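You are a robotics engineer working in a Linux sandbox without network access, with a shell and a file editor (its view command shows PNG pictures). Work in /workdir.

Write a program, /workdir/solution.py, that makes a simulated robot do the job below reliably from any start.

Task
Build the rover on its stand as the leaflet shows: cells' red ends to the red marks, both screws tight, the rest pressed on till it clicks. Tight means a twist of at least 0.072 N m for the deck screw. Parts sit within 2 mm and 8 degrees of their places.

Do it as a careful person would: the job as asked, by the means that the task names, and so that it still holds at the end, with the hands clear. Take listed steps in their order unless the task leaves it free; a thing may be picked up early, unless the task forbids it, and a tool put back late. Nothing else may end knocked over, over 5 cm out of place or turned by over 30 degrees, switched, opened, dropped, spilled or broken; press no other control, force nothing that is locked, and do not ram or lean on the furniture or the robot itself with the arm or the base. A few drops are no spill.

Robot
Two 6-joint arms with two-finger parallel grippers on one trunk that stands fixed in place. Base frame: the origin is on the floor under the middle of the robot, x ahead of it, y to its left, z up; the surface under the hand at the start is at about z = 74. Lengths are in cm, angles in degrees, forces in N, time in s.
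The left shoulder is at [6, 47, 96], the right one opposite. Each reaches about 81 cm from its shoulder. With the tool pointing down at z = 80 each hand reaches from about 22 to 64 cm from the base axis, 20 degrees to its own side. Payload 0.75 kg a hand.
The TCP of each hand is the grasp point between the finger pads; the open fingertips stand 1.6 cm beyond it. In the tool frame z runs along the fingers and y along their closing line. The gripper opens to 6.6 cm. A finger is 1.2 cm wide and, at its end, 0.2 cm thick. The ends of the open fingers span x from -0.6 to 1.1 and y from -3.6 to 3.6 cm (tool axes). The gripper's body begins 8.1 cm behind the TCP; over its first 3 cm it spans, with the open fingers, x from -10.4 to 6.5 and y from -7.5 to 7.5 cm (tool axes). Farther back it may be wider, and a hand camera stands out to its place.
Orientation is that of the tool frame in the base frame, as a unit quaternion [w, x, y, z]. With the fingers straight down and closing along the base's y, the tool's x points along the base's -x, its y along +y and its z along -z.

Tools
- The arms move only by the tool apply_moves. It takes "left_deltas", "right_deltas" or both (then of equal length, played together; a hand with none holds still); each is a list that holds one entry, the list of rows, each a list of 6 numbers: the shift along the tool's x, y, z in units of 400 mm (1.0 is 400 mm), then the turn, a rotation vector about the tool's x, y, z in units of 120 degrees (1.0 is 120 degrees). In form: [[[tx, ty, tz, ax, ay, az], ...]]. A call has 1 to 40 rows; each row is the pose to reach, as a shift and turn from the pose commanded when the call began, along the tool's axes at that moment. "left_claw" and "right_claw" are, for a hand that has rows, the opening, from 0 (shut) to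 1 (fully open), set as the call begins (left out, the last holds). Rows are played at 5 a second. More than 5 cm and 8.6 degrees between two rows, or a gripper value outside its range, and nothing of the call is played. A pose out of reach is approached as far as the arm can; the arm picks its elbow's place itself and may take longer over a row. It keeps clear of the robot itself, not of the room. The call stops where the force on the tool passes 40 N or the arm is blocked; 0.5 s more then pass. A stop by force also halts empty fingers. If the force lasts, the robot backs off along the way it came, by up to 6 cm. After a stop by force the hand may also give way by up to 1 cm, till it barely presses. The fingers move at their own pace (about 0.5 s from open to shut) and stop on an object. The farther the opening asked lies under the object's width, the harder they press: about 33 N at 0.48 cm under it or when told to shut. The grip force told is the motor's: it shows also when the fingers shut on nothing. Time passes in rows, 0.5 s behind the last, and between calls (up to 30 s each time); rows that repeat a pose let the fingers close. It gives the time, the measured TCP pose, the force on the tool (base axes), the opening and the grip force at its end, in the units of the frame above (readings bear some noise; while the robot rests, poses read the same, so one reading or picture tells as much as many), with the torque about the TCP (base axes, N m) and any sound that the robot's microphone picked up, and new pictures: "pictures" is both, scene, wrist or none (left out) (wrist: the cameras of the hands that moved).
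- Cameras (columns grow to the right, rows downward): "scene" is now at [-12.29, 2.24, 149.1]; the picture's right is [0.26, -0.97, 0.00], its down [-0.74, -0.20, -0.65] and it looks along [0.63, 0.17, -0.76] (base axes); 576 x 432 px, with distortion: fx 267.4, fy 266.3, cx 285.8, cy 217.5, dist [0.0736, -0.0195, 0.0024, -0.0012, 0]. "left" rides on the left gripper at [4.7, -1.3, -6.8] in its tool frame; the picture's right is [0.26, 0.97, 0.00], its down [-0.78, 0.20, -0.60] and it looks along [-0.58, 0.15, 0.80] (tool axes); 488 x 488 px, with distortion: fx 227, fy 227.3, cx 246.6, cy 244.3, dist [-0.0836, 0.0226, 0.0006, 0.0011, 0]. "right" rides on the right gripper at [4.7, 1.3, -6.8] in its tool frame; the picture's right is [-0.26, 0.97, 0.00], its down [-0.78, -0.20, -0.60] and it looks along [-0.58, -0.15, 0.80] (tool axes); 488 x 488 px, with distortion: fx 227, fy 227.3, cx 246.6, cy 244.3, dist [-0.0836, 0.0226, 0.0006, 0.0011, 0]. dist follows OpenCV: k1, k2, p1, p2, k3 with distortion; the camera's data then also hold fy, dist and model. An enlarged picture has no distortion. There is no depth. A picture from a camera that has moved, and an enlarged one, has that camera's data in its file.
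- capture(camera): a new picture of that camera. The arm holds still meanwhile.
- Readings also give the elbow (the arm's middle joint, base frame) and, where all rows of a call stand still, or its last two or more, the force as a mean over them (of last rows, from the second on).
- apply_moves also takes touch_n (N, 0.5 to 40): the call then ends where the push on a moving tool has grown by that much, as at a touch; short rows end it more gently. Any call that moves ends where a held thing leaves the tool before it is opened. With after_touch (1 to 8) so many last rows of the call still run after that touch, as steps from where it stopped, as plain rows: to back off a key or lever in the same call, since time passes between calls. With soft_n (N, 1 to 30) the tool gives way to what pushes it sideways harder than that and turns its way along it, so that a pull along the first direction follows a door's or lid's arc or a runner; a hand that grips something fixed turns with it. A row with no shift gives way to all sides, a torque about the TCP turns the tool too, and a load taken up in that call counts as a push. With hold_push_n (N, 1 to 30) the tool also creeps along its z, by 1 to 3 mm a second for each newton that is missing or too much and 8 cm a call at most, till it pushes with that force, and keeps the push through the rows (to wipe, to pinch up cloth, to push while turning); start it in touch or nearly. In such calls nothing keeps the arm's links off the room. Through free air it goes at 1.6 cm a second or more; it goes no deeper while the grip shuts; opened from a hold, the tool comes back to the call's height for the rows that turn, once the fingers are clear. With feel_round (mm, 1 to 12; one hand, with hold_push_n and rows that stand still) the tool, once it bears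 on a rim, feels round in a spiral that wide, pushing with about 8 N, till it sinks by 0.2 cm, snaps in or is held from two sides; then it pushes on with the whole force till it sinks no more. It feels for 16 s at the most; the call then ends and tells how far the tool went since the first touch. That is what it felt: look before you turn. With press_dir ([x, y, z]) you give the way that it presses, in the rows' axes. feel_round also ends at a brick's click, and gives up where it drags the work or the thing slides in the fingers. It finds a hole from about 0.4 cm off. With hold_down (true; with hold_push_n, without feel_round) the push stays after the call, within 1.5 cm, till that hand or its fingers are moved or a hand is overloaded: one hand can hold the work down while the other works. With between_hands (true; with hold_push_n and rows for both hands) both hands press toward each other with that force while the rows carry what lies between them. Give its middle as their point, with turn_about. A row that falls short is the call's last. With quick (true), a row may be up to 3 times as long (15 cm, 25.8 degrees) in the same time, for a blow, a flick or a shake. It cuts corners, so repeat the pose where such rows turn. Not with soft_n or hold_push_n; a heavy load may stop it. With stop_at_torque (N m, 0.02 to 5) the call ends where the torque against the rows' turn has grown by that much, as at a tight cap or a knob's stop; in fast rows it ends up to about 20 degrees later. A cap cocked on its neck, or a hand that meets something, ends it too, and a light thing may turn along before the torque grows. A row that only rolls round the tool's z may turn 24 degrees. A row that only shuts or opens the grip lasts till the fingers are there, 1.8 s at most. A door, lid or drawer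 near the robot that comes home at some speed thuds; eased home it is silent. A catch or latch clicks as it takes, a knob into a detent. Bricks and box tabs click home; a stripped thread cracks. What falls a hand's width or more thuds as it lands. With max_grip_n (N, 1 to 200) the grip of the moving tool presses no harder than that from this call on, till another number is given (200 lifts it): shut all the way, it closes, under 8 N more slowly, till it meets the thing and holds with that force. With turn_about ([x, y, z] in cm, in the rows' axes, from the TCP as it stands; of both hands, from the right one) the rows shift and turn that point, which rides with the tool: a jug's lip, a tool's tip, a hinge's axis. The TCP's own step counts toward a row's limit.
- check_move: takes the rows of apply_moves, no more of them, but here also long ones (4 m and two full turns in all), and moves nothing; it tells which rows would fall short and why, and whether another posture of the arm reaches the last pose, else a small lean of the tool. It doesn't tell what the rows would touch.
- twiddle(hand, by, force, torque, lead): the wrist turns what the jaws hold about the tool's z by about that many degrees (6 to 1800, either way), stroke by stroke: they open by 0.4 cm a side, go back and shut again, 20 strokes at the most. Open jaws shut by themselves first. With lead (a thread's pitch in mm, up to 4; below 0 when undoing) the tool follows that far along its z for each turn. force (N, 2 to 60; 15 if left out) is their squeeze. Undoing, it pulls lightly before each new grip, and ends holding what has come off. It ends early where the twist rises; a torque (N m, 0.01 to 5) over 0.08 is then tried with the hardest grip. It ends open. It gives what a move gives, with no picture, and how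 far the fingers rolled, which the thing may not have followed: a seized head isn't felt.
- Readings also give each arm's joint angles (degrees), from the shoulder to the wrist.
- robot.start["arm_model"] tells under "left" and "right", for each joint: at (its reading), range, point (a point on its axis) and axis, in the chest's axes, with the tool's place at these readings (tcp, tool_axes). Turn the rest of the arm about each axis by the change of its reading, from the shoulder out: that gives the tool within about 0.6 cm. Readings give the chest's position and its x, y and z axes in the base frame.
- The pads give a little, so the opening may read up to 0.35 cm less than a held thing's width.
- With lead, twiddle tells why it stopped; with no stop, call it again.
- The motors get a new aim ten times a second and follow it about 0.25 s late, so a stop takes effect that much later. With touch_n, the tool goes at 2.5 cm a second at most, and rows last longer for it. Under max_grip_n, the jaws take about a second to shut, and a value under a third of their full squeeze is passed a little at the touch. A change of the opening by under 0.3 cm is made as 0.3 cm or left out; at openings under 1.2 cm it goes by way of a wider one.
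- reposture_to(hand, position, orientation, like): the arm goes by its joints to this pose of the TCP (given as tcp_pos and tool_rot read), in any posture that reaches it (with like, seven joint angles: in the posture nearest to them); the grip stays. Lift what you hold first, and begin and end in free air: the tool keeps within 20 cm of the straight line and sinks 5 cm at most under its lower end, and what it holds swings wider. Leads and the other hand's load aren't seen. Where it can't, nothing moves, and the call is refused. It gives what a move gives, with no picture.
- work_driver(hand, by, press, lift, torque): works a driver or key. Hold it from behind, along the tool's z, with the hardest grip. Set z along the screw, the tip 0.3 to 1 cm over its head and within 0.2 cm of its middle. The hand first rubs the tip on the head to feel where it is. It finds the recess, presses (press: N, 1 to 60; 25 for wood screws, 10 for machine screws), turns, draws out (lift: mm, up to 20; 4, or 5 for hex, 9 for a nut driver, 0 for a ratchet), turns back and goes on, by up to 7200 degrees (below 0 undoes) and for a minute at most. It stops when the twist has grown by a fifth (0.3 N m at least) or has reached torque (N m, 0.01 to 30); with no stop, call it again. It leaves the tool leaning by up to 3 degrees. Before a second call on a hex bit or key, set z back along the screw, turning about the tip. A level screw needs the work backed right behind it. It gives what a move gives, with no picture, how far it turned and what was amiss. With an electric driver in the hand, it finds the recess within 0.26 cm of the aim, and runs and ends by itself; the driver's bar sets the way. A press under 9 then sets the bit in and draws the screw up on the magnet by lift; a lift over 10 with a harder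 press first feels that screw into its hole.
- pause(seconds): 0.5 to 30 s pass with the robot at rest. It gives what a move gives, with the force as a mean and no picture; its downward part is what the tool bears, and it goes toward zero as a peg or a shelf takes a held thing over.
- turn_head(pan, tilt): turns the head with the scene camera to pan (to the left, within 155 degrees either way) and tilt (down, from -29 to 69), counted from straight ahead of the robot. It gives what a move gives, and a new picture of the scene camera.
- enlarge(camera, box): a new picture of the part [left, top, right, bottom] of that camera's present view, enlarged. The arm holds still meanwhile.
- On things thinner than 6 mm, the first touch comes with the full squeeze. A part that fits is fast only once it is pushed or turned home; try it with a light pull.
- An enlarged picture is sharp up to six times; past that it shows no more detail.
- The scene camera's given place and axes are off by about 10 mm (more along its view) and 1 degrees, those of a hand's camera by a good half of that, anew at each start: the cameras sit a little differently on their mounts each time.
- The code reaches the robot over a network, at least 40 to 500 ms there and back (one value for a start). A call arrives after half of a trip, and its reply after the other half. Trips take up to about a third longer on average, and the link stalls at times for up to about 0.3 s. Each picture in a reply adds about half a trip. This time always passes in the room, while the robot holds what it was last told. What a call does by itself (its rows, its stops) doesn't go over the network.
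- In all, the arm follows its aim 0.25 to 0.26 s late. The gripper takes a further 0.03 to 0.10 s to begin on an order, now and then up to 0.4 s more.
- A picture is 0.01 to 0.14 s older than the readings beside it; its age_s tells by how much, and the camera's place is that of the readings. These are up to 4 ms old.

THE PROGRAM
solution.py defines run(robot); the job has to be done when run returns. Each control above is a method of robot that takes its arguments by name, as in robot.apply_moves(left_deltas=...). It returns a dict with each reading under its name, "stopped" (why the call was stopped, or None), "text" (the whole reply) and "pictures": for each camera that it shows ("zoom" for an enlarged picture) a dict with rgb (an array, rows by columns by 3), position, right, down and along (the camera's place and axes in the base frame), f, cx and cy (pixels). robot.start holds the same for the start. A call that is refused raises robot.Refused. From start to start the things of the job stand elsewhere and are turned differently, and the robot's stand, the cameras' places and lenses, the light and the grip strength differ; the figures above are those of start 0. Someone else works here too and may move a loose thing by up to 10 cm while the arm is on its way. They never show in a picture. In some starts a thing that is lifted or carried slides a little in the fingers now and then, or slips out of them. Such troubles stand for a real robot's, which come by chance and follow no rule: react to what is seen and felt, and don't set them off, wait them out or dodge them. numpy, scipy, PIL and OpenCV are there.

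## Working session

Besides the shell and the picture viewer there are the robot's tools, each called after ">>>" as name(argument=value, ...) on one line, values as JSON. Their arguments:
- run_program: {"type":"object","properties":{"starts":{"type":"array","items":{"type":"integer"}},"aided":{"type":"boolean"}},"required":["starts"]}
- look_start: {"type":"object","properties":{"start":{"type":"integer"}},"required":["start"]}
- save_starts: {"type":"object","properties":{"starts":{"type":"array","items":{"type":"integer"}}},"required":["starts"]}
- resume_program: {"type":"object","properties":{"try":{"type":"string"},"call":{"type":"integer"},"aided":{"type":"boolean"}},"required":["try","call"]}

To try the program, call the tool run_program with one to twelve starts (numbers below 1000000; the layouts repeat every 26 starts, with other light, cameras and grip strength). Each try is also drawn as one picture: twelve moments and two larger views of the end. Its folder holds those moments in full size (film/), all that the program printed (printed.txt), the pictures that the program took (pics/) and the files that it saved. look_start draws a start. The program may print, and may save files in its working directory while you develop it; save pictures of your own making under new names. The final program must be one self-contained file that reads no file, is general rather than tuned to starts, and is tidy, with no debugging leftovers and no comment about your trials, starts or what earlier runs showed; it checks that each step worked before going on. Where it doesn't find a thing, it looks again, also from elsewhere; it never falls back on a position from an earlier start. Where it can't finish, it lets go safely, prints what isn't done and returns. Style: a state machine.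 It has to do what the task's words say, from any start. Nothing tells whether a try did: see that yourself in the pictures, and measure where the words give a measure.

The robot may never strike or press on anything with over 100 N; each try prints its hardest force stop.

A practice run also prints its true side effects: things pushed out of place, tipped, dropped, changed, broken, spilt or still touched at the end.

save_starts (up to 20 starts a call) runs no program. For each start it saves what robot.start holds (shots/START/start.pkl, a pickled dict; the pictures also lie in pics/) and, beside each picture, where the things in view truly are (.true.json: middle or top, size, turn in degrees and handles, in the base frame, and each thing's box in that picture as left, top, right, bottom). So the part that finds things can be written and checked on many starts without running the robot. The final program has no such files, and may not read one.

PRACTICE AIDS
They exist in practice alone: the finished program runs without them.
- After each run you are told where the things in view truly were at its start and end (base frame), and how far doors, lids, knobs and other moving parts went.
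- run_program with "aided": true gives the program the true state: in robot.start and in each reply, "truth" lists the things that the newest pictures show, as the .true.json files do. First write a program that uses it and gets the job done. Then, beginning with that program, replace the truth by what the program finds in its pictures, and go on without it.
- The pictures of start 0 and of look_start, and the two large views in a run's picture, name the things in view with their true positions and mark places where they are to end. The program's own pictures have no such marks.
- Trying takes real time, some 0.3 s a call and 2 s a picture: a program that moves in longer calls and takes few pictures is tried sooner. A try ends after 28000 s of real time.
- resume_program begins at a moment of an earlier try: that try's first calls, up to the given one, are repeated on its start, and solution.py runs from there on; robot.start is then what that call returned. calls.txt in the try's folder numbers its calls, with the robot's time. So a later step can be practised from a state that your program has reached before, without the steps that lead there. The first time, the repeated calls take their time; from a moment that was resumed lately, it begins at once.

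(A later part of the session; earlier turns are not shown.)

```bash
cd /workdir; ls; ls -la /tmp/e1.py; wc -l src/*; cat dev/ed.py; cat dev/mk.sh
```

```text
dev
mont.py
pics
runs
shots
solution.py
src
start0
v
-rw-r--r-- 1 agent agent 21151 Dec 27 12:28 /tmp/e1.py
   178 src/a_core.py
   157 src/b_geom.py
   206 src/c_shapes.py
   401 src/d_vision.py
   288 src/e_arm.py
   391 src/f_bench.py
   483 src/g_plan.py
   663 src/h_job.py
  2767 total
def sub(path, old, new, count=1):
    path='/workdir/'+path; s=open(path).read(); assert old in s, (path, old); open(path,'w').write(s.replace(old,new,count))
def cut(path, a, b, new):
    path='/workdir/'+path; s=open(path).read(); i=s.index(a); j=s.index(b,i) if b else len(s); open(path,'w').write(s[:i]+new+s[j:])
#!/bin/bash
# mk.sh [dev files...] -> solution.py
cd /workdir; cat src/*.py $(for f in "$@"; do echo dev/$f.py; done) > solution.py; python3 -c "import ast;ast.parse(open('solution.py').read())" && wc -l solution.py
```

```bash
cat /tmp/e1.py
```

```text
exec(open('/workdir/dev/ed.py').read())
G='/workdir/src/g_plan.py'; H='/workdir/src/h_job.py'; F='/workdir/src/f_bench.py'; A='/workdir/src/e_arm.py'; C='/workdir/src/c_shapes.py'
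# ---- seats
cut(G,'class Seat:','# For each kind: the middle of a grip','''class Seat:
    """Where a part belongs on the rover, and how it gets there: along a way, of which the stroke lies in the fit.

    It is pressed at a spot of its frame, or poked at some. If the fit leaves no room for the fingers, it drops the last bit."""

    def __init__(self, kind, t, stroke, spot, way=-EZ, lean=(0, 0, 0), drop=0.0, pokes=None):
        self.kind, self.pose, self.stroke, self.way, self.thrust = kind, t, stroke, way, way + lean
        self.goal, self.spot, self.pokes = shift(*-drop * way) @ t, np.array(spot, float), [spot] if pokes is None else pokes
        self.clicks = kind not in ("motor", "cell", "deck", "screw")
        self.tips_rover = kind in ("motor", "clip", "bumper", "deck", "screw", "antenna", "wheel")
        self.burden = self.thrust * (19 if self.clicks else 8)  # N

    def rocks(self):
        """Turns that help the part home. One that is pressed from the side is not rocked in a way that lifts its mate."""
        sizes = abs(self.pose[:3, :3]) @ (SHAPES[self.kind].high - SHAPES[self.kind].low)
        return [sign * axis * np.clip(14 / abs(sizes @ np.cross(axis, self.way)), 1.3, 3.5)
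                for axis in ((EX, EY) if self.way[2] else (EZ,)) for sign in (-1, 1)]


SEATS = [Seat("motor", shift(3.6, 3.975, 1.125), 0.8, (0, 0.2, 1.125)),
         Seat("motor", shift(-3.6, 3.975, 1.125) @ spin(0, 180, 0), 0.8, (0, 0.2, -1.125)),
         *[Seat("clip", shift(3.6 * side, 2.2, 0), 2.3, (0, 0, 2.7), lean=(0, -0.1, 0), pokes=[(0, 0, 2.7), (0.5 * side, 0, 2.7)])
           for side in (1, -1)],
         Seat("cell", shift(0, -1.0, 0.925) @ spin(0, 0, 180), 0.4, (0, 0, 0.925), drop=0.45),
         Seat("cell", shift(0, -4.1, 0.925), 0.4, (0, 0, 0.925), drop=0.45),
         Seat("bumper", shift(0, -6.4, 0), 0.95, (0, -0.6, 0.6), lean=(0, 0.15, 0), pokes=[]),
         Seat("deck", shift(0, 0, DECK_TOP), 0.85, (0, 0.5, 0)),
         *[Seat("screw", shift(x, y, DECK_TOP + SCREW_RISE), 0.8, (0, 0, 0.41)) for x, y in SCREW_HOLES],
         Seat("controller", shift(0, 0.89, DECK_TOP), 0.6, (0, 0, 1.17), lean=(0, -0.05, 0)),
         Seat("shield", shift(0, 0.6, DECK_TOP + 1.0), 0.6, (0, 0, 1.8), lean=(0, -0.05, 0)),
         Seat("sonar", shift(0, -4.89, DECK_TOP), 0.7, (0, 0.13, 3.12), lean=(0, 0.15, 0)),
         Seat("antenna", shift(0, 5.08, DECK_TOP), 0.8, (0, 0, 6.0)),
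         Seat("red dome", shift(2, -3.1, DECK_TOP), 0.7, (0, 0, 2.0)),
         Seat("green dome", shift(-2, -3.1, DECK_TOP), 0.7, (0, 0, 2.0)),
         *[Seat("wheel", spin(0, 90 - 90 * side, 0) @ shift(5.55, 5.95, 1.125 * side), 1.1, (1.88, 0, 0), -side * EX,
                (0, 0, -0.25)) for side in (1, -1)]]

# Spots of parts, in their frames, on which a hand can hold the rover down.
HOLDS = {"chassis": [(x, y, 0) for x in (-4.35, 4.35) for y in (-3.7, -2.5, -0.8, 0.3)],
         "deck": [(x, y, 0) for x, y in ((-0.7, -2.5), (0.7, -2.5), (0, -2.9), (-1.6, -1.7), (1.6, -1.7), (0, -0.2))],
         "shield": [(0, -0.35, 1.8)]}

''')
sub(G,'''        penalties = 2 * grasps.costs + 4 * sum(map(grasps.likeness, shunned))
''','''        off_line = np.linalg.norm(np.cross(grasps.poses[:, :3, 3] - seat.spot, seat.way @ seat.pose[:3, :3]), axis=1)
        penalties = (2 * grasps.costs + 4 * sum(map(grasps.likeness, shunned))
                     + np.where(seat.clicks & (off_line > 2), np.inf, 0))
''')
sub(G,'seat.spots[0]), seat.burden)','seat.spot), seat.burden)')
sub(G,'''    needed = np.maximum(moments / (reach - apply(inv(bench.rover), spots)[:, :2] @ outward.T), 0).max(1)
''','''    local = apply(inv(bench.rover), spots)
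    levers = reach - local[:, :2] @ outward.T - STRAY_SLOPE * (local[:, 2:] + 0.3)
    needed = np.maximum(moments / np.maximum(levers, 0.3), 0).max(1)
''')
sub(G,'spots, needed / 3, -EZ, things)','spots, needed / 3 + 6 * ramp(0.6 - levers.min(1)), -EZ, things)')
sub(G,'RELAY_COST, AWKWARD, STRAY_FORCE = 5.0, 9.0, 3.5','RELAY_COST, AWKWARD, STRAY_FORCE, STRAY_SLOPE = 5.0, 9.0, 3.5, 0.25')
# ---- pinch
sub(G,'(360, 180, 35, 0.3, 0.4, FULL_OPENING)','(360, 180, 35, 0.3, 0.55, FULL_OPENING)')
sub(G,'''            penalties = (8 * (1 - across.max(1)) + 8 * tips[:, 2, 1] ** 2 + 0.15 * choices[:, 5] + 3 * (0.4 - choices[:, 4])
''','''            bite = np.minimum(choices[:, 4], 0.55 - abs(choices[:, 3])) + 0.15 * (part.kind not in ROUND or part.kind == "screw")
            penalties = (8 * (1 - across.max(1)) + 8 * tips[:, 2, 1] ** 2 + 0.15 * choices[:, 5] + 16 * ramp(1 - bite / 0.45) ** 2
''')
# ---- arms
sub(A,'''                self.aim, self.in_step = self.idle_aim(), False
''','''                for arm in (self, self.partner):
                    arm.aim, arm.in_step = arm.idle_aim(), False
''')
sub(A,'''    def renew_aim(self):''','''    def grip(self):
        """Shuts the fingers softly, so that nothing is flicked away, and then firmly."""
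        for force in (6, 200):
            self.set_opening(0, max_grip_n=force)

    def renew_aim(self):''')
# ---- bench
sub(C,'''def laid(kind, t):''','''def untwisted(kind, t, like):
    """The pose of a part that looks the same as a given one and is nearest to another."""
    axis = ROUND.get(kind, 0 * EZ)
    return t @ spin(*axis * (rotvec(inv(t) @ like) @ axis))


def laid(kind, t):''')
sub(F,'''            part.pose = fit.pose
''','''            part.pose = untwisted(kind, fit.pose, part.pose)
''')
sub(F,'''        fit = locate(view, shape, guesses, reach, (reach, reach, 0.3 + 0.4 * part.perched, slope, slope, 10),
                     arm.hiding() + drawn(self.things([part])), 6)
        if not fit or fit.score < (0.55 if kind == "screw" else 0.48) or fit.share < 0.25:
            return False
''','''        others = arm.hiding() + drawn(self.things([part]))
        fit = locate(view, shape, guesses, reach, (reach, reach, 0.3 + 0.4 * part.perched, slope, slope, 10), others, 6)
        if not fit or fit.score < (0.55 if kind == "screw" else 0.48) or fit.share < 0.25 or (
                part.perched and explained(view, shape, fit.pose, others)):
            return False
''')
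sub(F,'''            if fit and fit.score > 0.5 and fit.share > 0.3 and gaps(leaflet, apply(fit.pose, shape.centre)) > 1.5:
''','''            if (fit and fit.score > 0.5 and fit.share > 0.3 and gaps(leaflet, apply(fit.pose, shape.centre)) > 1.5
                    and not explained(view, shape, fit.pose, others)):
''')
sub('/workdir/src/d_vision.py','def seeds(view','''def explained(view, shape, t, others):
    """Whether other things account for the colours that a shape at a pose would show."""
    view.cover(others)
    sketch = Sketch(view, shape, t)
    return sketch.weights @ (view.covering(sketch.spots)[1] == sketch.colours) > 0.6


def seeds(view''')
sub(F,'''GRIP_DOUBTS, SLID_DOUBTS = np.array([(0.15, 0.04, 0.15, 1.5, 4, 1.5), (0.6, 0.04, 0.6, 3, 18, 3)])''',
'''GRIP_DOUBTS, WATCH_DOUBTS, SLID_DOUBTS = np.array([(0.15, 0.04, 0.15, 1.5, 4, 1.5), (0.25, 0.1, 0.25, 2, 6, 2),
                                                   (0.6, 0.04, 0.6, 3, 18, 3)])''')
sub(F,'''arm.fingers() + drawn(self.things()), 0.42, view)''','''arm.fingers() + drawn(self.things()),
                        0.6 if arm.load.kind == "screw" else 0.42)''')
sub(F,'def see_load(self, arm, view=None, doubts=GRIP_DOUBTS):','def see_load(self, arm, doubts):')
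cut(F,'    def watch_bit(self','    def see_part(self','''    def watch_load(self, arm, view):
        """Learns where the load is, or the tip of the driver, from a view of the other hand's camera."""
        shape, least, hiding = arm.load.shape, 0.6, arm.fingers() + arm.partner.fingers() + drawn(self.things())
        if arm.load is self.driver:
            shape, least, hiding = SHAPES["bit"], 0.72, hiding + [(SHAPES["handle"], arm.tips() @ arm.held())]
        return self.see(arm, shape, lambda state: arm.tips(None, state) @ arm.held(state), None, hiding, least, view)

''')
# ---- job
sub(H,'''        self.slack_screws, self.mirages = [], []
''','''        self.slack_screws, self.mirages, self.placed, self.watches, self.rounds = [], [], None, 0, 0
''')
sub(H,'''        if not self.todo or self.failures >= PATIENCE:
            return self.finish
        bench, seat = self.bench, self.todo[0]
''','''        self.rounds += 1
        if not self.todo or self.failures >= PATIENCE or self.rounds > 4 * PATIENCE:
            return self.finish
        if self.placed:
            return self.check
        bench, seat = self.bench, self.todo[0]
''')
sub(H,'''        for _ in range(3 if part.kind == "screw" and not part.perched else 0):''','''        for _ in range(3 if (part.kind == "screw" or not plan.width) and over_table(tips, arm.opening) < 0.4 else 0):''')
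sub(H,'''        part.inspected = False
        arm.set_opening(0)
''','''        part.inspected = False
        arm.grip()
''')
cut(H,'    def see_load(self, view=None):','    def release(self','''    def sees_load(self):
        """Finds how the part sits in the fingers, where it may have slid. False if that doesn't show."""
        return any(self.bench.see_load(self.arm, doubts) for doubts in (GRIP_DOUBTS, SLID_DOUBTS))

    def see_load(self):
        if not self.sees_load():
            raise Trouble(f"the {self.arm.load.kind} can't be made out in the fingers")

    def carry(self):
        """Brings the part over its goal; if the way it is held doesn't allow for that goal, another is planned."""
        bench, arm, seat = self.bench, self.arm, self.todo[0]

        def lead_in():
            return bench.rover[:3, :3] @ seat.way * (seat.stroke + 1.5) if self.plan.direct else -2.5 * EZ

        self.sees_load()
        self.watches = 0
        for _ in range(3):
            tips = self.plan.goal @ inv(arm.held())
            if hand_costs(arm, tips, arm.opening + RELEASE_SLACK, bench.things(), lead_in(), HELD_GIVE, RELEASE_SLACK) == np.inf:
                self.shunned.append(self.plan.grasp)
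                self.plan = best_plan(bench, [arm.load], seat, self.shunned)
            if not self.plan.direct:
                return self.set_down
            before = arm.held()
            bench.go(arm, arm.solve(backed(self.plan.goal @ inv(before), lead_in())))
            if not self.sees_load():
                return self.watch
            if path_lengths(np.array([before, arm.held()]), 0.3, 4)[0] < 1:
                return self.insert
        raise Trouble(f"the {seat.kind} does not stay put in the fingers")

''')
sub(H,'''        if plan.width:
            self.see_load()
''','''        if plan.width:
            self.sees_load()
''')
cut(H,'    def ease_off(self):','    def lower(self','''    def lift_off(self):
        """Lifts the hand that held the rover down."""
        helper = self.arm.partner
        if not helper.parked and self.bench.room(helper, helper.joints) < 1:
            helper.relax()
            helper.slide(shift(0, 0, 2) @ helper.tips(), MEDIUM)

    def ease_off(self):
        self.lift_off()
        self.bench.park(self.arm.partner)

    def press(self, seat, tips, point, play=np.inf):
        """Pushes harder and harder on a point of the fingertips' frame, and rocks the part, till there is a sound.

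        The push leans against any drift to the side. False if a light one leaves the point short by more than some play."""
        arm, rover = self.arm, self.bench.rover[:3, :3]
        way, pivot, start = rover @ seat.way, apply(tips, point), apply(arm.tips(), point)
        force = PUSHES[0] * rover @ seat.thrust
        arm.push(tips, 0 * force, force, point)
        report(self, PUSHES[0])
        if "snap" not in arm.heard and (pivot - apply(arm.tips(), point)) @ way > play:
            return False
        for size in PUSHES[1:]:
            for rock in [0 * EZ] + (seat.rocks() + [0 * EZ] if size > PUSHES[1] else []):
                drift = apply(arm.tips(), point) - start
                if "snap" in arm.heard or "pop" in arm.heard or norm(drift) > 0.7 or norm(arm.force) > MOST_FORCE:
                    return True
                before, force = force, size * rover @ seat.thrust - np.clip(20 * (drift - way * (drift @ way)), -4, 4)
                arm.push(nudged(tips, pivot, np.r_[0, 0, 0, rover @ rock]), before, force, point, 2 if rock.any() else 4)
                if "snap" in arm.heard or not rock.any(): report(self, size)
        return True

''')
sub(H,'PUSHES, MOST_FORCE = (8, 13, 16, 20, 24, 27), 32  # N','PUSHES, MOST_FORCE = (8, 13, 16, 20, 24, 27), 31  # N')
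sub(H,'''        for attempt in range(tries):
            aside, stirs''','''        for _ in range(tries):
            aside, stirs''')
sub(H,'            look(attempt > 0)\n','            look()\n')
sub(H,'        def look(_=None):\n','        def look():\n')
cut(H,'    def insert(self):','    def take_driver(self):','''    def insert(self):
        """Brings the part into its seat, presses it home if it is one that clicks, and lets go."""
        bench, arm, part, seat, goal = self.bench, self.arm, self.arm.load, self.todo[0], self.plan.goal
        look = functools.partial(self.look_at_rover, arm, apply(goal, part.shape.hull))
        self.look_at_rover(arm, apply(bench.rover, bench.built.hull))
        firm = not seat.tips_rover or self.steady(goal @ inv(arm.held()), apply(goal, seat.spot), seat.burden)
        arm.heard = ""
        for tips in self.lower(goal, bench.rover[:3, :3] @ seat.way, seat.stroke, look,
                               Search(bench.rover[:3, :3] @ seat.way), 2 + self.watches):
            if not (seat.clicks and firm) or self.press(seat, tips, apply(arm.held(), seat.spot), 0.2):
                break
        else:
            if self.watches < 2:
                return self.watch
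            self.shunned.append(inv(arm.held()))
            self.plan = Shift(bench, part, arm)
            raise Trouble(f"the {part.kind} does not go into its place")
        part.pose, part.perched, self.placed = bench.rover @ seat.pose, True, part
        bench.loose.append(part)
        self.release(RELEASE_SLACK)
        if arm.heard.rfind("snap") > arm.heard.rfind("pop"):
            return self.advance
        return self.mend if "pop" in arm.heard and "snap" not in arm.heard else self.check

    def watch_load(self, points):
        """Has the other hand's camera look at some points of the load from two sides. Gives from how many it saw them."""
        bench, arm, helper, middle = self.bench, self.arm, self.arm.partner, points.mean(0)
        self.lift_off()
        postures = bench.viewpoints(helper, middle, (5, 8, 11), (20, 40, 55, 70))
        sights, seen_from = unit((helper.tips(postures) @ helper.mount)[:, :3, 3] - middle), []
        in_the_way = gaps(obstacles(arm, arm.joints)[:1] + bench.fitted, middle + np.arange(2, 14.0)[:, None, None] * sights)
        costs = 3 * abs(sights[:, 2] - 0.5) + 2 * ramp(0.3 - in_the_way).sum(0) + 0.3 * bench.random.random(len(postures))
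        for _ in range(min(4, len(postures))):
            alike = sum(abs(unit(sights[:, :2]) @ side) for side in seen_from)
            best = (costs + 2 * alike + np.linalg.norm(postures - helper.joints, axis=1) / 300).argmin()
            costs += np.exp(-np.linalg.norm(sights - sights[best], axis=1) / 0.2)
            bench.go(helper, postures[best])
            view = helper.camera.look(helper.eye(), points, 3)
            helper.shaken(bench.rover[:3, 3])
            if bench.see_rover(helper) and bench.see_rover(helper, view):
                view.eye = helper.eye()
                before = arm.tips() @ arm.held()
                seen_from += [unit(sights[best, :2])] if bench.watch_load(arm, view) else []
                note('  watch', len(seen_from), (step_to(before, arm.tips() @ arm.held(), apply(inv(before), middle)).reshape(2, 3) @ bench.rover[:3, :3]).ravel(), sights[best] @ bench.rover[:3, :3])
            if len(seen_from) == 2:
                break
        return len(seen_from)

    def watch(self):
        """Finds with the other hand's camera where the part really is: its own sees poorly how far off it is."""
        bench, arm, seat, goal = self.bench, self.arm, self.todo[0], self.plan.goal
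        self.watches += 1
        arm.slide(backed(goal @ inv(arm.held()), bench.rover[:3, :3] @ seat.way * (seat.stroke + 0.6)))
        self.look_at_rover(arm, apply(goal, arm.load.shape.hull))
        seen = self.sees_load()
        arm.carry(arm.load, arm.held(), WATCH_DOUBTS if seen else np.maximum(WATCH_DOUBTS, SLID_DOUBTS))
        if not self.watch_load(apply(arm.tips() @ arm.held(), arm.load.shape.hull)) and not seen:
            raise Trouble(f"the {seat.kind} can't be made out in the fingers")
        self.ease_off()
        return self.insert

    def shows_in_place(self, part):
        """Whether the camera of the hand at work shows a part at the next seat."""
        bench, goal = self.bench, self.bench.rover @ self.todo[0].pose
        view = self.look_at_rover(self.arm, apply(goal, part.shape.hull))
        fit = locate(view, part.shape, [goal], 0.7, (0.15, 0.15, 0.15, 3, 3, 3),
                     bench.hiding(self.arm) + drawn(bench.things([part])))
        note('  check', fit and (round(fit.score, 2), log6(inv(goal) @ fit.pose)))
        return fit and fit.score > 0.45 and path_lengths(np.array([goal, fit.pose]), 0.45, max(8, 14 / part.shape.radius))[0] < 1

    def check(self):
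        """Looks whether the part that was put in is in its place; if that doesn't show, looks again from elsewhere."""
        part = self.placed
        if norm(self.arm.tips()[:3, 3] - part.centre) > 11 or not self.shows_in_place(part):
            self.ease_off()
            if not self.face(part.centre, (9, 12)) or not self.shows_in_place(part):
                self.placed, part.inspected = None, False
                raise Trouble(f"the {part.kind} is not in its place")
        return self.poke if self.todo[0].clicks else self.advance

    def press_home(self, seat):
        """Presses on a part that is in its seat with shut fingertips. True if it clicks."""
        bench, way = self.bench, self.bench.rover[:3, :3] @ seat.way
        for spot in seat.pokes:
            self.ease_off()
            spot = apply(bench.rover @ seat.pose, np.array(spot))
            arm, tips = poking_pose(bench, seat, spot)
            if arm:
                bench.go(self.use(arm), arm.solve(backed(tips, 2 * way)), 0)
                if seat.tips_rover:
                    self.steady(tips, spot, seat.burden)
                arm.heard = ""
                self.land(arm, tips, way)
                self.poking = tips
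                self.press(seat, tips, np.zeros(3))
                arm.relax()
                arm.slide(backed(tips, 2.5 * way), MEDIUM)
                if "snap" in arm.heard:
                    return True
        return False

    def poke(self):
        """Presses the part home; if it won't click, it is taken out and put in anew."""
        seat = self.todo[0]
        if not self.press_home(seat):
            if self.failures < PATIENCE // 2:
                self.shunned.append(self.plan.grasp)
                self.placed.inspected, self.placed = False, None
                raise Trouble(f"the {seat.kind} has not clicked")
            self.undone.append(f"the {seat.kind} has not clicked")
        return self.advance

    def mend(self):
        """Presses the nearest part home again, as something has popped out of its catch."""
        fitted = [seat for seat in SEATS if seat.clicks and seat not in self.todo]
        seat = min(fitted, key=lambda seat: norm((seat.pose - self.todo[0].pose)[:3, 3]), default=None)
        if seat and not self.press_home(seat):
            self.undone.append(f"the {seat.kind} may have come loose")
        return self.check

    def advance(self):
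        seat = self.todo.pop(0)
        self.bench.loose.remove(self.placed)
        self.bench.add_to_rover(Thing(seat.kind, self.bench.rover @ seat.pose))
        self.slack_screws += self.bench.fitted[-1:] if seat.kind == "screw" else []
        self.failures, self.rounds, self.shunned, self.placed = 0, 0, [], None
        self.ease_off()
        return self.choose

''')
cut(H,'    def watch_bit(self, head):','    def draw_bit','')
sub(H,'        self.watch_bit(head)\n','        self.watch_load(np.array([head, head + 3 * EZ]))\n')
sub(H,'''    def finish(self):
        for arm''','''    def finish(self):
        """Makes sure that the rover sits straight on its stand, and takes the hands away."""
        bench = self.bench
        if self.failures < PATIENCE and self.face(bench.rover[:3, 3], (16, 20)):
            self.look_at_rover(self.arm, apply(bench.rover, bench.built.hull))
        for arm''')
sub('/workdir/dev/hook.py',"insert check poke take_driver","insert watch mend check poke take_driver")
sub('/workdir/dev/hook.py',"a.load is b.driver else p.part.kind]","a.load is b.driver else p.part.kind]")
```

```bash
cd /workdir; diff -rq src /tmp/src_041; sed -i "s#'/workdir/src/#'src/#g; s#sub('/workdir/dev/#sub('dev/#g" /tmp/e1.py; python3 /tmp/e1.py; grep -n "spots\b" src/g_plan.py src/h_job.py | head -20; cat dev/e20.py; cat dev/hook.py; dev/mk.sh hook
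```

```text
src/g_plan.py:442:def holding_spots(bench):
src/g_plan.py:450:    spots, place = holding_spots(bench), apply(inv(bench.rover), place)
src/g_plan.py:454:    local = apply(inv(bench.rover), spots)
src/g_plan.py:459:    _, helper, tips, best = pressing_pose([arm.partner], spots, needed / 3 + 6 * ramp(0.6 - levers.min(1)), -EZ, things)
src/h_job.py:682:        downhill, spots = unit(tipped[:3, 2] * [1, 1, 0]), apply(tipped @ inv(bench.rover), holding_spots(bench))
src/h_job.py:688:        _, arm, tips, _ = pressing_pose([arm for arm in bench.arms if not arm.load], holding_spots(bench),
src/h_job.py:689:                                        (spots.mean(0) - spots) @ downhill, -EZ, things)
_adv=Job.advance
def advance(self):
    _adv(self); N[0]-=1
    return self.choose if N[0]>0 else None
Job.advance=advance; N=[1]
# ---- development only
import pickle,time,os,traceback,re
np.set_printoptions(suppress=True,precision=2,linewidth=200)
os.makedirs('o',exist_ok=True); NOTE=open('notes.txt','w'); T0=time.time(); NPIC=[0]; NOW=[0.]; CALLS=[0]
def note(*a): print(*a,file=NOTE,flush=True)
def show(v,g=.8): return np.ascontiguousarray((np.clip(v.image/1.15,0,1)**g*255).astype(np.uint8)[...,::-1])
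def keep(v): return dict(image=v.image.astype(np.float16),focal=v.focal,centre=v.centre,eye=v.eye.copy())
def name_of(shape): return next((k for k,s in SHAPES.items() if s is shape),'fingers' if len(shape.planes)==2 else 'built')
_locate=locate; QUIET=[True]
def locate(view,shape,guesses,reach,spread,others=(),tries=3,sampled=False):
    t0=time.time(); f=_locate(view,shape,guesses,reach,spread,others,tries,sampled)
    if view.size.max()<1000 and not QUIET[0]:
        NPIC[0]+=1; n=NPIC[0]; im=show(view); t=f.pose if f else guesses[0]
        view.cover(others); s=Sketch(view,shape,t,500)
        for u in s.at: cv2.circle(im,tuple(np.round(u*8).astype(int)),5,(255,0,255),-1,cv2.LINE_AA,3)
        txt=f'{n} {name_of(shape)} {f.score if f else -1:.2f}'; cv2.putText(im,txt,(3,20),0,.7,(255,0,0),2); cv2.imwrite(f'o/{n:04d}.jpg',im)
        note('   #'+txt,f'sh{f.share if f else 0:.2f}',step_to(guesses[0],t,shape.centre),f'n{len(guesses)} r{reach:.1f} {time.time()-t0:.1f}s')
        pickle.dump(dict(jpg=cv2.imencode('.jpg',(np.clip(view.image/1.5,0,1)*255).astype(np.uint8),[1,97])[1],focal=view.focal,centre=view.centre,eye=view.eye,shape=name_of(shape),
            guesses=np.array(guesses),reach=reach,spread=spread,pose=t,others=[(name_of(s),p) for s,p in others],opening=[a.opening for a in JOB[0].bench.arms],done=len(JOB[0].bench.fitted),rover=JOB[0].bench.rover),open(f'o/{n:04d}.pkl','wb'))
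    return f
_read=Arm.read; LAST={}
def read(self,reply): NOW[0]=reply['time_s']; LAST.clear(); LAST.update(reply); _read(self,reply)
Arm.read=read
JOB=[None]
def traced(name):
    f=getattr(Job,name)
    @functools.wraps(f)
    def g(self,*a):
        if name=='choose': checkpoint(self)
        JOB[0]=self; QUIET[0]=name=='survey'; p=self.plan
        note(f'{name} t{NOW[0]:.0f} w{time.time()-T0:.0f}',self.todo[0].kind if self.todo else '',*([p.arm.hand,f'cost {p.cost:.1f} direct {p.direct} {p.part.kind} tilt {angle_between((p.part.pose@p.pick)[:3,2],-EZ):.0f}>{angle_between((p.goal@p.grasp)[:3,2],-EZ):.0f} w{p.width} at',p.part.centre.round()] if name=='pick' else []))
        try: return f(self,*a)
        except Exception as e:
            note('  !!',repr(e))
            if not isinstance(e,Trouble): traceback.print_exc()
            raise
    setattr(Job,name,g)
for _n in 'survey calibrate choose hunt pick carry set_down insert watch mend check poke take_driver drive return_driver recover reseat finish'.split():
    if hasattr(Job,_n): traced(_n)
def report(job,force,goal=None):
    b,p=job.bench,job.plan; a=job.arm; R=b.rover; goal=p.goal if goal is None else goal; sh=SHAPES['bit' if a.load is b.driver else p.part.kind]; F=np.array(LAST[a.hand+'_wrist_force']); text=a.heard
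    loc=lambda t,g:np.r_[R[:3,:3].T@step_to(g,t,sh.centre)[:3],R[:3,:3].T@step_to(g,t,sh.centre)[3:]]; I=lambda v:v.round().astype(int)
    if not a.load: note(f' P {force}',I(100*R[:3,:3].T@(a.tips()-job.poking)[:3,3]),'F',I(F),text); return
    t=a.tips()@a.held(); m=loc(t,goal); note(f' R {force}: m',I(m[:3]*100),f'{norm(m[3:]):.1f}','F',I(F),text,f'#{NPIC[0]}')
SEEN=[0,'feel',26]
_play=Arm.play; TQ=open('torque.txt','w')
def play(self,aims,opening=None,**o):
    t=_play(self,aims,opening,**o); h=self.hand
    print(HANDS.index(h),*np.r_[inverse(h,self.aim),self.joints,LAST[h+'_wrist_force'],LAST[h+'_torque']].round(3),file=TQ,flush=True); return t
Arm.play=play

import sys,types,glob,io
def brief(t): return ' | '.join(l for l in t.split('\n') if l and not re.match('(left|right)_|chest|head |time_s|(left|right) joints allow|stops so far',l))
class Proxy:
    def __init__(s,r): s.r=r; s.start=r.start; s.Refused=r.Refused
    def __getattr__(s,n):
        f=getattr(s.r,n)
        def g(**k):
            CALLS[0]+=1; r=f(**k)
            if 'time_s' in r: NOW[0]=r['time_s']
            t=brief(r.get('text',''))
            if t and n!='enlarge': note('   >',CALLS[0],n,t[:400])
            return r
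        return g
ROBOT=[None]
class Pk(pickle.Pickler):
    def persistent_id(s,o):
        if isinstance(o,Proxy): return ('robot',0)
        if isinstance(o,type) and globals().get(o.__name__) is o and o.__module__==__name__: return ('class',o.__name__)
        if isinstance(o,Shape): return next((('shape',k) for k,v in SHAPES.items() if v is o),None)
        if isinstance(o,Seat): return ('seat',SEATS.index(o))
        if isinstance(o,Plan): return ('none',0)
class Up(pickle.Unpickler):
    def persistent_load(s,p): return {'robot':lambda k:ROBOT[0],'class':lambda k:globals()[k],'shape':lambda k:SHAPES[k],'seat':lambda k:SEATS[k],'none':lambda k:None}[p[0]](p[1])
def checkpoint(job):
    with open(f'ck_{NOW[0]:.1f}.pkl','wb') as f: Pk(f).dump((job,CALLS[0],NOW[0],[a.reading for a in job.bench.arms]))
    note('CK call',CALLS[0])
def start_number():
    m=re.search(r'start(\d+)',os.getcwd()); return int(m.group(1)) if m else -1
def get_job(robot):
    "a fresh job, or the one saved at the moment that is resumed"
    ROBOT[0]=Proxy(robot)
    if robot.start['time_s']<1: return Job(ROBOT[0]),False
    fs=sorted(glob.glob(f'/workdir/runs/*_start{start_number()}*/ck_*.pkl'),key=lambda f:abs(float(f.split('ck_')[1][:-4])-robot.start['time_s']))
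    job,CALLS[0],NOW[0],_=Up(open(fs[0],'rb')).load(); note('resumed',fs[0],robot.start['time_s'],[a.reading[:3,3]-robot.start.get(a.hand+'_tcp_pos',0) for a in job.bench.arms])
    for k,v in Job(Fresh(job)).__dict__.items(): job.__dict__.setdefault(k,v)
    for t in job.bench.things(): t.__dict__.setdefault('vetted',False); t.__dict__.setdefault('shifts',0)
    job.bench.arms[1].partner,job.bench.arms[0].partner=job.bench.arms; job.bench.fixtures[:3]=job.bench.body()
    for a in job.bench.arms: a.heard=''; a.force=np.zeros(3)
    if job.bench.driver.pose[2,3]>76 and job.bench.driver in job.bench.fixtures: job.bench.driver.pose=job.bench.holder.pose@IN_HOLDER
    job.bench.calibrated=True; job.bench.__dict__.setdefault("askew",None)
    if job.bench.fixtures[0].margin<3: job.bench.fixtures[:3]=job.bench.body()
    JOB[0]=job; return job,True
class Fresh:
    def __init__(s,job): s.start=pickle.load(open('/workdir/shots/0/start.pkl','rb'))
def run(robot):
    job,resumed=get_job(robot); job.run(job.choose if resumed else None)
_print=print
def print(*a,**k):
    if k: return _print(*a,**k)
    if str(a[0]).startswith('Not done') and 'not fitted' in str(a[1]): return
    _print(str(a[0])[:70],*a[1:])
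def snap(job,name,pts,margin=1.5,arm=None):
    a=arm or job.arm; v=a.camera.look(a.eye(),np.array(pts),margin); cv2.imwrite(name+'.jpg',show(v)); pickle.dump(keep(v),open(name+'.pkl','wb')); return v
2961 solution.py
```

```bash
cd /workdir; sed -n 1,400p src/h_job.py
```

```text
# ---------------------------------------------------------------- the job

MEDIUM, CREEP = (1.2, 4.0), (0.3, 2.0)
PUSHES, MOST_FORCE = (8, 13, 16, 20, 24, 27), 31  # N
DRIVING_PUSHES = (4, 8, 12, 12, 12, 12, 15, 15, 15)
STIRS = (0.07, 0.13, 0.19)  # cm
PATIENCE = 10  # failures in a row


class Search:
    """Where, across its way, a fit may really be; every try that catches makes its surroundings less likely."""

    PLACES = np.array(list(itertools.product(np.linspace(-0.4, 0.4, 41), repeat=2)))

    def __init__(self, way, scale=1.0):
        self.across, self.scale = normals(way), scale
        self.chances = (1 + (self.PLACES ** 2).sum(1) / 0.16 ** 2) ** -2

    def best(self):
        return self.scale * self.PLACES[ndimage.gaussian_filter(self.chances.reshape(41, 41), 3).argmax()] @ self.across

    def missed(self, offset):
        self.chances *= 1 - 0.6 * np.exp(-((self.PLACES - self.across @ offset / self.scale) ** 2).sum(1) / 0.16 ** 2)


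class Job:
    """A state machine: each state is a method that does one step, checks it, and gives the next state."""

    def __init__(self, robot):
        self.robot, self.bench, self.todo = robot, Bench(robot), list(SEATS)
        self.arm, self.plan, self.failures, self.shunned = self.bench.arms[0], None, 0, []
        self.last_seen, self.sought, self.undone, self.grip_width = {}, [], [], 0
        self.slack_screws, self.mirages, self.placed, self.watches, self.rounds = [], [], None, 0, 0

    def run(self, state=None):
        state = state or self.survey
        while state:
            try:
                state = state()
            except (Trouble, self.robot.Refused) as trouble:
                print(f"{state.__name__}: {trouble}")
                self.failures += 1
                state = self.recover if self.failures < PATIENCE + 3 else None
        self.undone += ["a screw is not tight"] * len(self.slack_screws)
        for line in self.undone + [f"the {seat.kind} is not fitted" for seat in self.todo]:
            print("Not done:", line)

    def use(self, arm):
        """Makes an arm the one at work; the other is parked."""
        self.bench.park(arm.partner)
        self.arm = arm
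        return arm

    def face(self, point, distances):
        """Brings the nearer hand's camera to bear on a point. Gives the arm, or None if neither can do that."""
        bench = self.bench
        for arm in sorted(bench.arms, key=lambda arm: norm(SHOULDER[arm.hand] - point) + 15 * arm.parked):
            if len(bench.viewpoints(arm, point, distances)):
                bench.go_and_face(self.use(arm), point, distances)
                return arm
        return None

    def lose(self, part):
        self.last_seen[part.kind] = part.centre
        self.bench.loose = [other for other in self.bench.loose if other is not part]

    def survey(self):
        bench = self.bench
        for arm in bench.arms:
            bench.park(arm)
        self.robot.turn_head(pan=0, tilt=52)
        view = bench.overview()
        bench.find_station(view)
        bench.survey(view)
        return self.calibrate

    def calibrate(self):
        """Each arm learns its errors from views of its fingers and of the chassis, then checks the parts on its side."""
        bench = self.bench
        for arm in bench.arms:
            self.use(arm)
            for opening in (FULL_OPENING, 3.5, 2.0):
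                arm.set_opening(opening)
                bench.see_fingers(arm)
            arm.set_opening(FULL_OPENING)
            middle = bench.rover[:3, 3]
            bench.go_and_face(arm, middle, (14, 18))
            postures, visited = bench.viewpoints(arm, middle, (9, 13)), []
            for _ in range(10):
                if bench.see_rover(arm):
                    visited.append(arm.joints)
                if len(visited) == 6:
                    break
                apart = np.linalg.norm(postures[:, None] - np.array(visited + [arm.joints]), axis=2).min(1)
                best = (np.minimum(apart, 80) - 0.2 * np.linalg.norm(postures - arm.joints, axis=1)).argmax()
                bench.go(arm, postures[best])
                postures = np.delete(postures, best, 0)
            if len(visited) < 3:
                raise Trouble(f"the {arm.hand} hand's camera does not show the chassis")
            self.inspect([part for part in bench.loose if (part.centre[1] > 0) == (arm.hand == "left")], arm)
        bench.fixtures[:3], bench.calibrated = bench.body(), True
        return self.choose

    def inspect(self, parts, arm=None):
        """Takes a close look at parts, and strikes off those that aren't there."""
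        bench, distances = self.bench, (10, 14, 18)
        while parts := [part for part in parts if not part.inspected and part in bench.loose]:
            part = min(parts, key=lambda part: norm(part.centre - self.arm.tips()[:3, 3]))
            if arm and len(bench.viewpoints(arm, part.centre, distances)):
                bench.go_and_face(arm, part.centre, distances)
            elif arm or not self.face(part.centre, distances):
                self.lose(part)
                continue
            for other in parts:
                x, y, z = apply(inv(self.arm.eye()), other.centre)
                if other is part or (np.hypot(x, y) < 0.7 * z and z < 24):
                    bench.see_part(self.arm, other, 2.5)
            if not part.inspected:
                self.lose(part)

    def later_obstacles(self, part):
        """What will be on the bench when a part's turn comes."""
        bench, kinds = self.bench, [seat.kind for seat in self.todo]
        earlier = self.todo[:kinds.index(part.kind) + kinds.count(part.kind) - 1]
        gone = [other for other in bench.loose if other.kind in kinds[:kinds.index(part.kind)]]
        return bench.things(gone) + [Thing(seat.kind, bench.rover @ seat.pose) for seat in earlier]

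    def choose(self):
        """Decides what comes next: to find a missing part, to shift one that will be hard to get at, or to fit one."""
        if self.arm.load is self.bench.driver:
            return self.drive if self.slack_screws and self.failures not in (4, PATIENCE - 2) else self.return_driver
        self.rounds += 1
        if not self.todo or self.failures >= PATIENCE or self.rounds > 4 * PATIENCE:
            return self.finish
        if self.placed:
            return self.check
        bench, seat = self.bench, self.todo[0]
        if self.slack_screws and seat.kind != "screw" and self.failures < PATIENCE - 2:
            return self.take_driver
        self.inspect(bench.loose)
        for kind in (other.kind for other in self.todo):
            if bench.missing(kind) > 0 and (kind == seat.kind or kind not in self.sought):
                self.sought.append(kind)
                return self.hunt
        for part in bench.loose:
            if not part.vetted and part.shifts < 2 and part.kind in (other.kind for other in self.todo):
                cost = pick_cost(bench, part, self.later_obstacles(part))
                if cost > AWKWARD:
                    self.plan = shift_plan(bench, part)
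                    if self.plan.cost + 2 < cost:
                        return self.pick
                part.vetted = True
        parts = [part for part in bench.loose if part.kind == seat.kind]
        parts = [part for part in parts if part.perched] or parts
        try:
            self.plan = best_plan(bench, parts, seat, self.shunned)
        except Trouble:
            self.mirages += [parts[0].centre] * (self.failures % 3 > 0)
            self.lose(parts[0])
            raise
        return self.pick

    def hunt(self):
        """Looks for a missing part: where it was last, then from the head, then all over the table with the hands."""
        bench, kind = self.bench, self.sought[-1]

        def confirmed(candidates):
            for part in candidates:
                if any(norm(part.centre - place) < 1.5 for place in self.mirages):
                    continue
                bench.loose.append(part)
                self.inspect([part])
                if part in bench.loose:
                    return True
            return False

        def scan(place):
            arm = self.face(place, (14, 18))
            if not arm:
                return False
            view = arm.camera.look(arm.eye(), place[None], 11)
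            return (confirmed(bench.candidates(view, kind, 2, RESTS[kind], 0.55, arm.fingers()))
                    or confirmed(bench.perched_candidates(view, kind, arm.fingers())))

        def from_the_head():
            for arm in bench.arms:
                bench.park(arm)
            return confirmed(bench.candidates(bench.overview(), kind, 3, RESTS[kind], 0.5))

        last = self.last_seen.get(kind, apply(bench.rover, 10 * EY)) * [1, 1, 0] + (TABLE_TOP + 2) * EZ
        grid = np.array(list(itertools.product(range(26, 72, 14), range(-63, 64, 14), [TABLE_TOP + 1])), float)
        grid = sorted(grid[bench.inside(grid) > -8], key=lambda place: norm(place - last))
        if scan(last) or from_the_head() or any(map(scan, grid)):
            self.sought = [other for other in self.sought if other != kind]
        elif kind == self.todo[0].kind:
            self.mirages = []
            raise Trouble(f"the {kind} is nowhere to be seen")
        return self.choose

    def touch_table(self, tips):
        """Lowers the fingertips from near a pose onto the table, and learns their height from that."""
        arm = self.arm
        down = shift(0, 0, -over_table(tips, arm.opening)) @ tips
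        arm.slide(shift(0, 0, -0.15) @ down, CREEP, free=False)
        arm.push(down, 0 * EZ, -3 * EZ, np.zeros(3), 2)
        note('  touch', over_table(arm.tips(), arm.opening).round(2))
        arm.touches(lambda state: arm.tips(None, state), np.zeros(3), -EZ, over_table(arm.tips(), arm.opening))

    def pick(self):
        bench, plan, arm, part = self.bench, self.plan, self.use(self.plan.arm), self.plan.part
        tips = part.pose @ plan.pick
        self.shunned.append(plan.grasp)
        bench.go(arm, arm.solve(backed(tips, way_in(tips))), plan.opening)
        part.inspected = False
        for share in (0.35, 0):
            if not bench.see_part(arm, part, 0.8) and not part.inspected:
                raise Trouble(f"the {part.kind} is not where it was")
            tips = part.pose @ plan.pick
            arm.slide(backed(tips, share * way_in(tips)), MEDIUM if share else SLOW)
        if norm((tips - arm.tips())[:3, 3]) > 0.9:
            raise Trouble(f"the hand can't get at the {part.kind}")
        arm.settle(tips, (0.1, 1))
        for _ in range(3 if (part.kind == "screw" or not plan.width) and over_table(tips, arm.opening) < 0.4 else 0):
            self.touch_table(tips)
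            bench.see_part(arm, part, 0.5)
            tips = part.pose @ plan.pick
            note('  off', (tips - arm.tips())[:3, 3])
            if abs((tips - arm.tips())[:2, 3] @ unit(tips[:2, 0])) < 0.15:
                break
            arm.slide(shift(0, 0, 0.4) @ arm.tips())
            arm.settle(shift(0, 0, 0.15) @ tips)
        part.inspected = False
        arm.grip()
        if not (-0.4 < arm.opening - plan.width < 0.15 if plan.width else arm.opening > 0.15):
            raise Trouble(f"the grip on the {part.kind} is {arm.opening} cm wide, which doesn't fit")
        self.shunned.pop()
        arm.carry(part, shift(*(inv(arm.tips()) @ tips)[:3, 3] * [1, 0, 1]) @ inv(plan.grasp))
        self.grip_width = arm.opening
        bench.loose.remove(part)
        arm.slide(shift(0, 0, 2.5) @ arm.tips(), (0.8, 3))
        return self.carry if plan.width else self.set_down

    def sees_load(self):
        """Finds how the part sits in the fingers, where it may have slid. False if that doesn't show."""
        return any(self.bench.see_load(self.arm, doubts) for doubts in (GRIP_DOUBTS, SLID_DOUBTS))

    def see_load(self):
        if not self.sees_load():
            raise Trouble(f"the {self.arm.load.kind} can't be made out in the fingers")

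    def carry(self):
        """Brings the part over its goal; if the way it is held doesn't allow for that goal, another is planned."""
        bench, arm, seat = self.bench, self.arm, self.todo[0]

        def lead_in():
            return bench.rover[:3, :3] @ seat.way * (seat.stroke + 1.5) if self.plan.direct else -2.5 * EZ

        self.sees_load()
        self.watches = 0
        for _ in range(3):
            tips = self.plan.goal @ inv(arm.held())
            if hand_costs(arm, tips, arm.opening + RELEASE_SLACK, bench.things(), lead_in(), HELD_GIVE, RELEASE_SLACK) == np.inf:
                self.shunned.append(self.plan.grasp)
                self.plan = best_plan(bench, [arm.load], seat, self.shunned)
            if not self.plan.direct:
                return self.set_down
            before = arm.held()
            bench.go(arm, arm.solve(backed(self.plan.goal @ inv(before), lead_in())))
            if not self.sees_load():
                return self.watch
            if path_lengths(np.array([before, arm.held()]), 0.3, 4)[0] < 1:
                return self.insert
        raise Trouble(f"the {seat.kind} does not stay put in the fingers")

    def release(self, slack):
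        """Opens the fingers a little and draws the hand back."""
        arm = self.arm
        arm.relax()
        if arm.shut and arm.opening > 0.2:
            arm.set_opening(arm.opening + slack + 0.1)
        arm.carry(None)
        tips = arm.tips()
        arm.slide(backed(tips, way_in(tips)), MEDIUM)

    def set_down(self):
        """Puts the part down on the table."""
        bench, arm, part, plan = self.bench, self.arm, self.arm.load, self.plan
        bench.go(arm, arm.solve(shift(0, 0, 2.5) @ plan.goal @ inv(arm.held())))
        if plan.width:
            self.sees_load()
        arm.slide(shift(0, 0, -0.05) @ plan.goal @ inv(arm.held()), free=False)
        part.pose = laid(part.kind, arm.tips() @ arm.held())
        part.perched, part.vetted, part.shifts = False, bool(plan.width), part.shifts + (not plan.width)
        bench.loose.append(part)
        self.release(PICK_SLACK)
        bench.see_part(arm, part, 1.5)
        return self.choose

    def look_at_rover(self, arm, points):
        """Finds the rover anew, which may have slid on its stand, in a close view of some points. Gives the view."""
        bench, view = self.bench, arm.camera.look(arm.eye(), points, 2.5)
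        arm.shaken(bench.rover[:3, 3])
        if not bench.see_rover(arm, view) and not bench.see_rover(arm):
            raise Trouble("the rover can't be made out")
        view.eye = arm.eye()
        return view

    def land(self, arm, tips, way):
        """Sets shut fingertips on the rover, from a little way off."""
        self.look_at_rover(arm, apply(self.bench.rover, self.bench.built.hull))
        arm.settle(backed(tips, 0.8 * way), (0.1, 1))
        arm.slide(tips, CREEP, free=False)

    def steady(self, tips, place, force):
        """Has the other hand hold the rover down, which would tip on its stand when pressed at a place. True if it does."""
        bench, arm, helper = self.bench, self.arm, self.arm.partner
        hold, firmness = holding_pose(bench, arm, [arm.tips(), tips], arm.opening + RELEASE_SLACK, place, force)
        note('  hold', round(firmness), firmness and apply(inv(bench.rover), hold[:3, 3]), firmness and round(angle_between(hold[:3, 2], -EZ)))
        if hold is None or self.failures >= 6:
            return False
        bench.go(helper, helper.solve(backed(hold, -2 * EZ)), 0)
        self.land(helper, hold, -EZ)
        helper.push(hold, 0 * EZ, -firmness * EZ, np.zeros(3))
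        return True

    def lift_off(self):
        """Lifts the hand that held the rover down."""
        helper = self.arm.partner
        if not helper.parked and self.bench.room(helper, helper.joints) < 1:
            helper.relax()
            helper.slide(shift(0, 0, 2) @ helper.tips(), MEDIUM)

    def ease_off(self):
        self.lift_off()
        self.bench.park(self.arm.partner)

    def press(self, seat, tips, point, play=np.inf):
        """Pushes harder and harder on a point of the fingertips' frame, and rocks the part, till there is a sound.

        The push leans against any drift to the side. False if a light one leaves the point short by more than some play."""
        arm, rover = self.arm, self.bench.rover[:3, :3]
        way, pivot, start = rover @ seat.way, apply(tips, point), apply(arm.tips(), point)
        force = PUSHES[0] * rover @ seat.thrust
        arm.push(tips, 0 * force, force, point)
        report(self, PUSHES[0])
        if "snap" not in arm.heard and (pivot - apply(arm.tips(), point)) @ way > play:
            return False
        for size in PUSHES[1:]:
            for rock in [0 * EZ] + (seat.rocks() + [0 * EZ] if size > PUSHES[1] else []):
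                drift = apply(arm.tips(), point) - start
                if "snap" in arm.heard or "pop" in arm.heard or norm(drift) > 0.7 or norm(arm.force) > MOST_FORCE:
                    return True
                before, force = force, size * rover @ seat.thrust - np.clip(20 * (drift - way * (drift @ way)), -4, 4)
                arm.push(nudged(tips, pivot, np.r_[0, 0, 0, rover @ rock]), before, force, point, 2 if rock.any() else 4)
                if "snap" in arm.heard or not rock.any(): report(self, size)
        return True

    def lower(self, goal, way, stroke, look, search, tries):
        """Lowers the load along a way into a fit. Where it catches, stirs it round; then lifts it, looks and tries again.

        Yields the pose meant for the fingertips whenever the load seems to have gone in."""
        arm, kind = self.arm, self.arm.load.kind
        middle = arm.load.shape.bounds.mean((0, 1)) * (kind != "driver")

        def tips(short):
            return shift(*aside - way * short) @ goal @ inv(arm.held())

        def carried(state):
            return arm.tips(None, state) @ arm.held(state)

        def offset():
            return apply(carried(arm.state), middle) - apply(goal, middle)

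        def gap():
            return -offset() @ way * ("snap" not in arm.heard)

        def advance(short):
            arm.slide(tips(short), CREEP, free=False)
            if not short and kind != "screw":
                arm.push(tips(0), way * 0, way * 3, apply(arm.held(), middle), 2)
            report(self, round(short, 2), goal)

        stages = [(stroke - past, stroke - past + lag) for past, lag in ((0.45, 0.25), (1.2, 0.5)) if stroke > past + 0.1]
        stages.append((0, max(0.25, 0.12 * stroke)))
        for _ in range(tries):
            aside, stirs = search.best(), [] if kind in ("screw", "driver") else list(STIRS)
            search.missed(aside)
            arm.slide(tips(stroke + 0.35))
            look()
            arm.settle(tips(stroke + 0.3), (0.045, 0.5))
            report(self, f'aim {(100 * self.bench.rover[:3, :3].T @ aside).round().astype(int)}', goal)
            for short, caught in stages:
                advance(short)
                while (before := gap()) > caught and stirs:
                    radius = stirs.pop(0)
                    arm.stir(tips(before), apply(arm.held(), middle), radius * normals(way), 10 * radius * way, 3 * way)
                    report(self, f'stir{radius}', goal)
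                    if gap() < before - 0.15:
```

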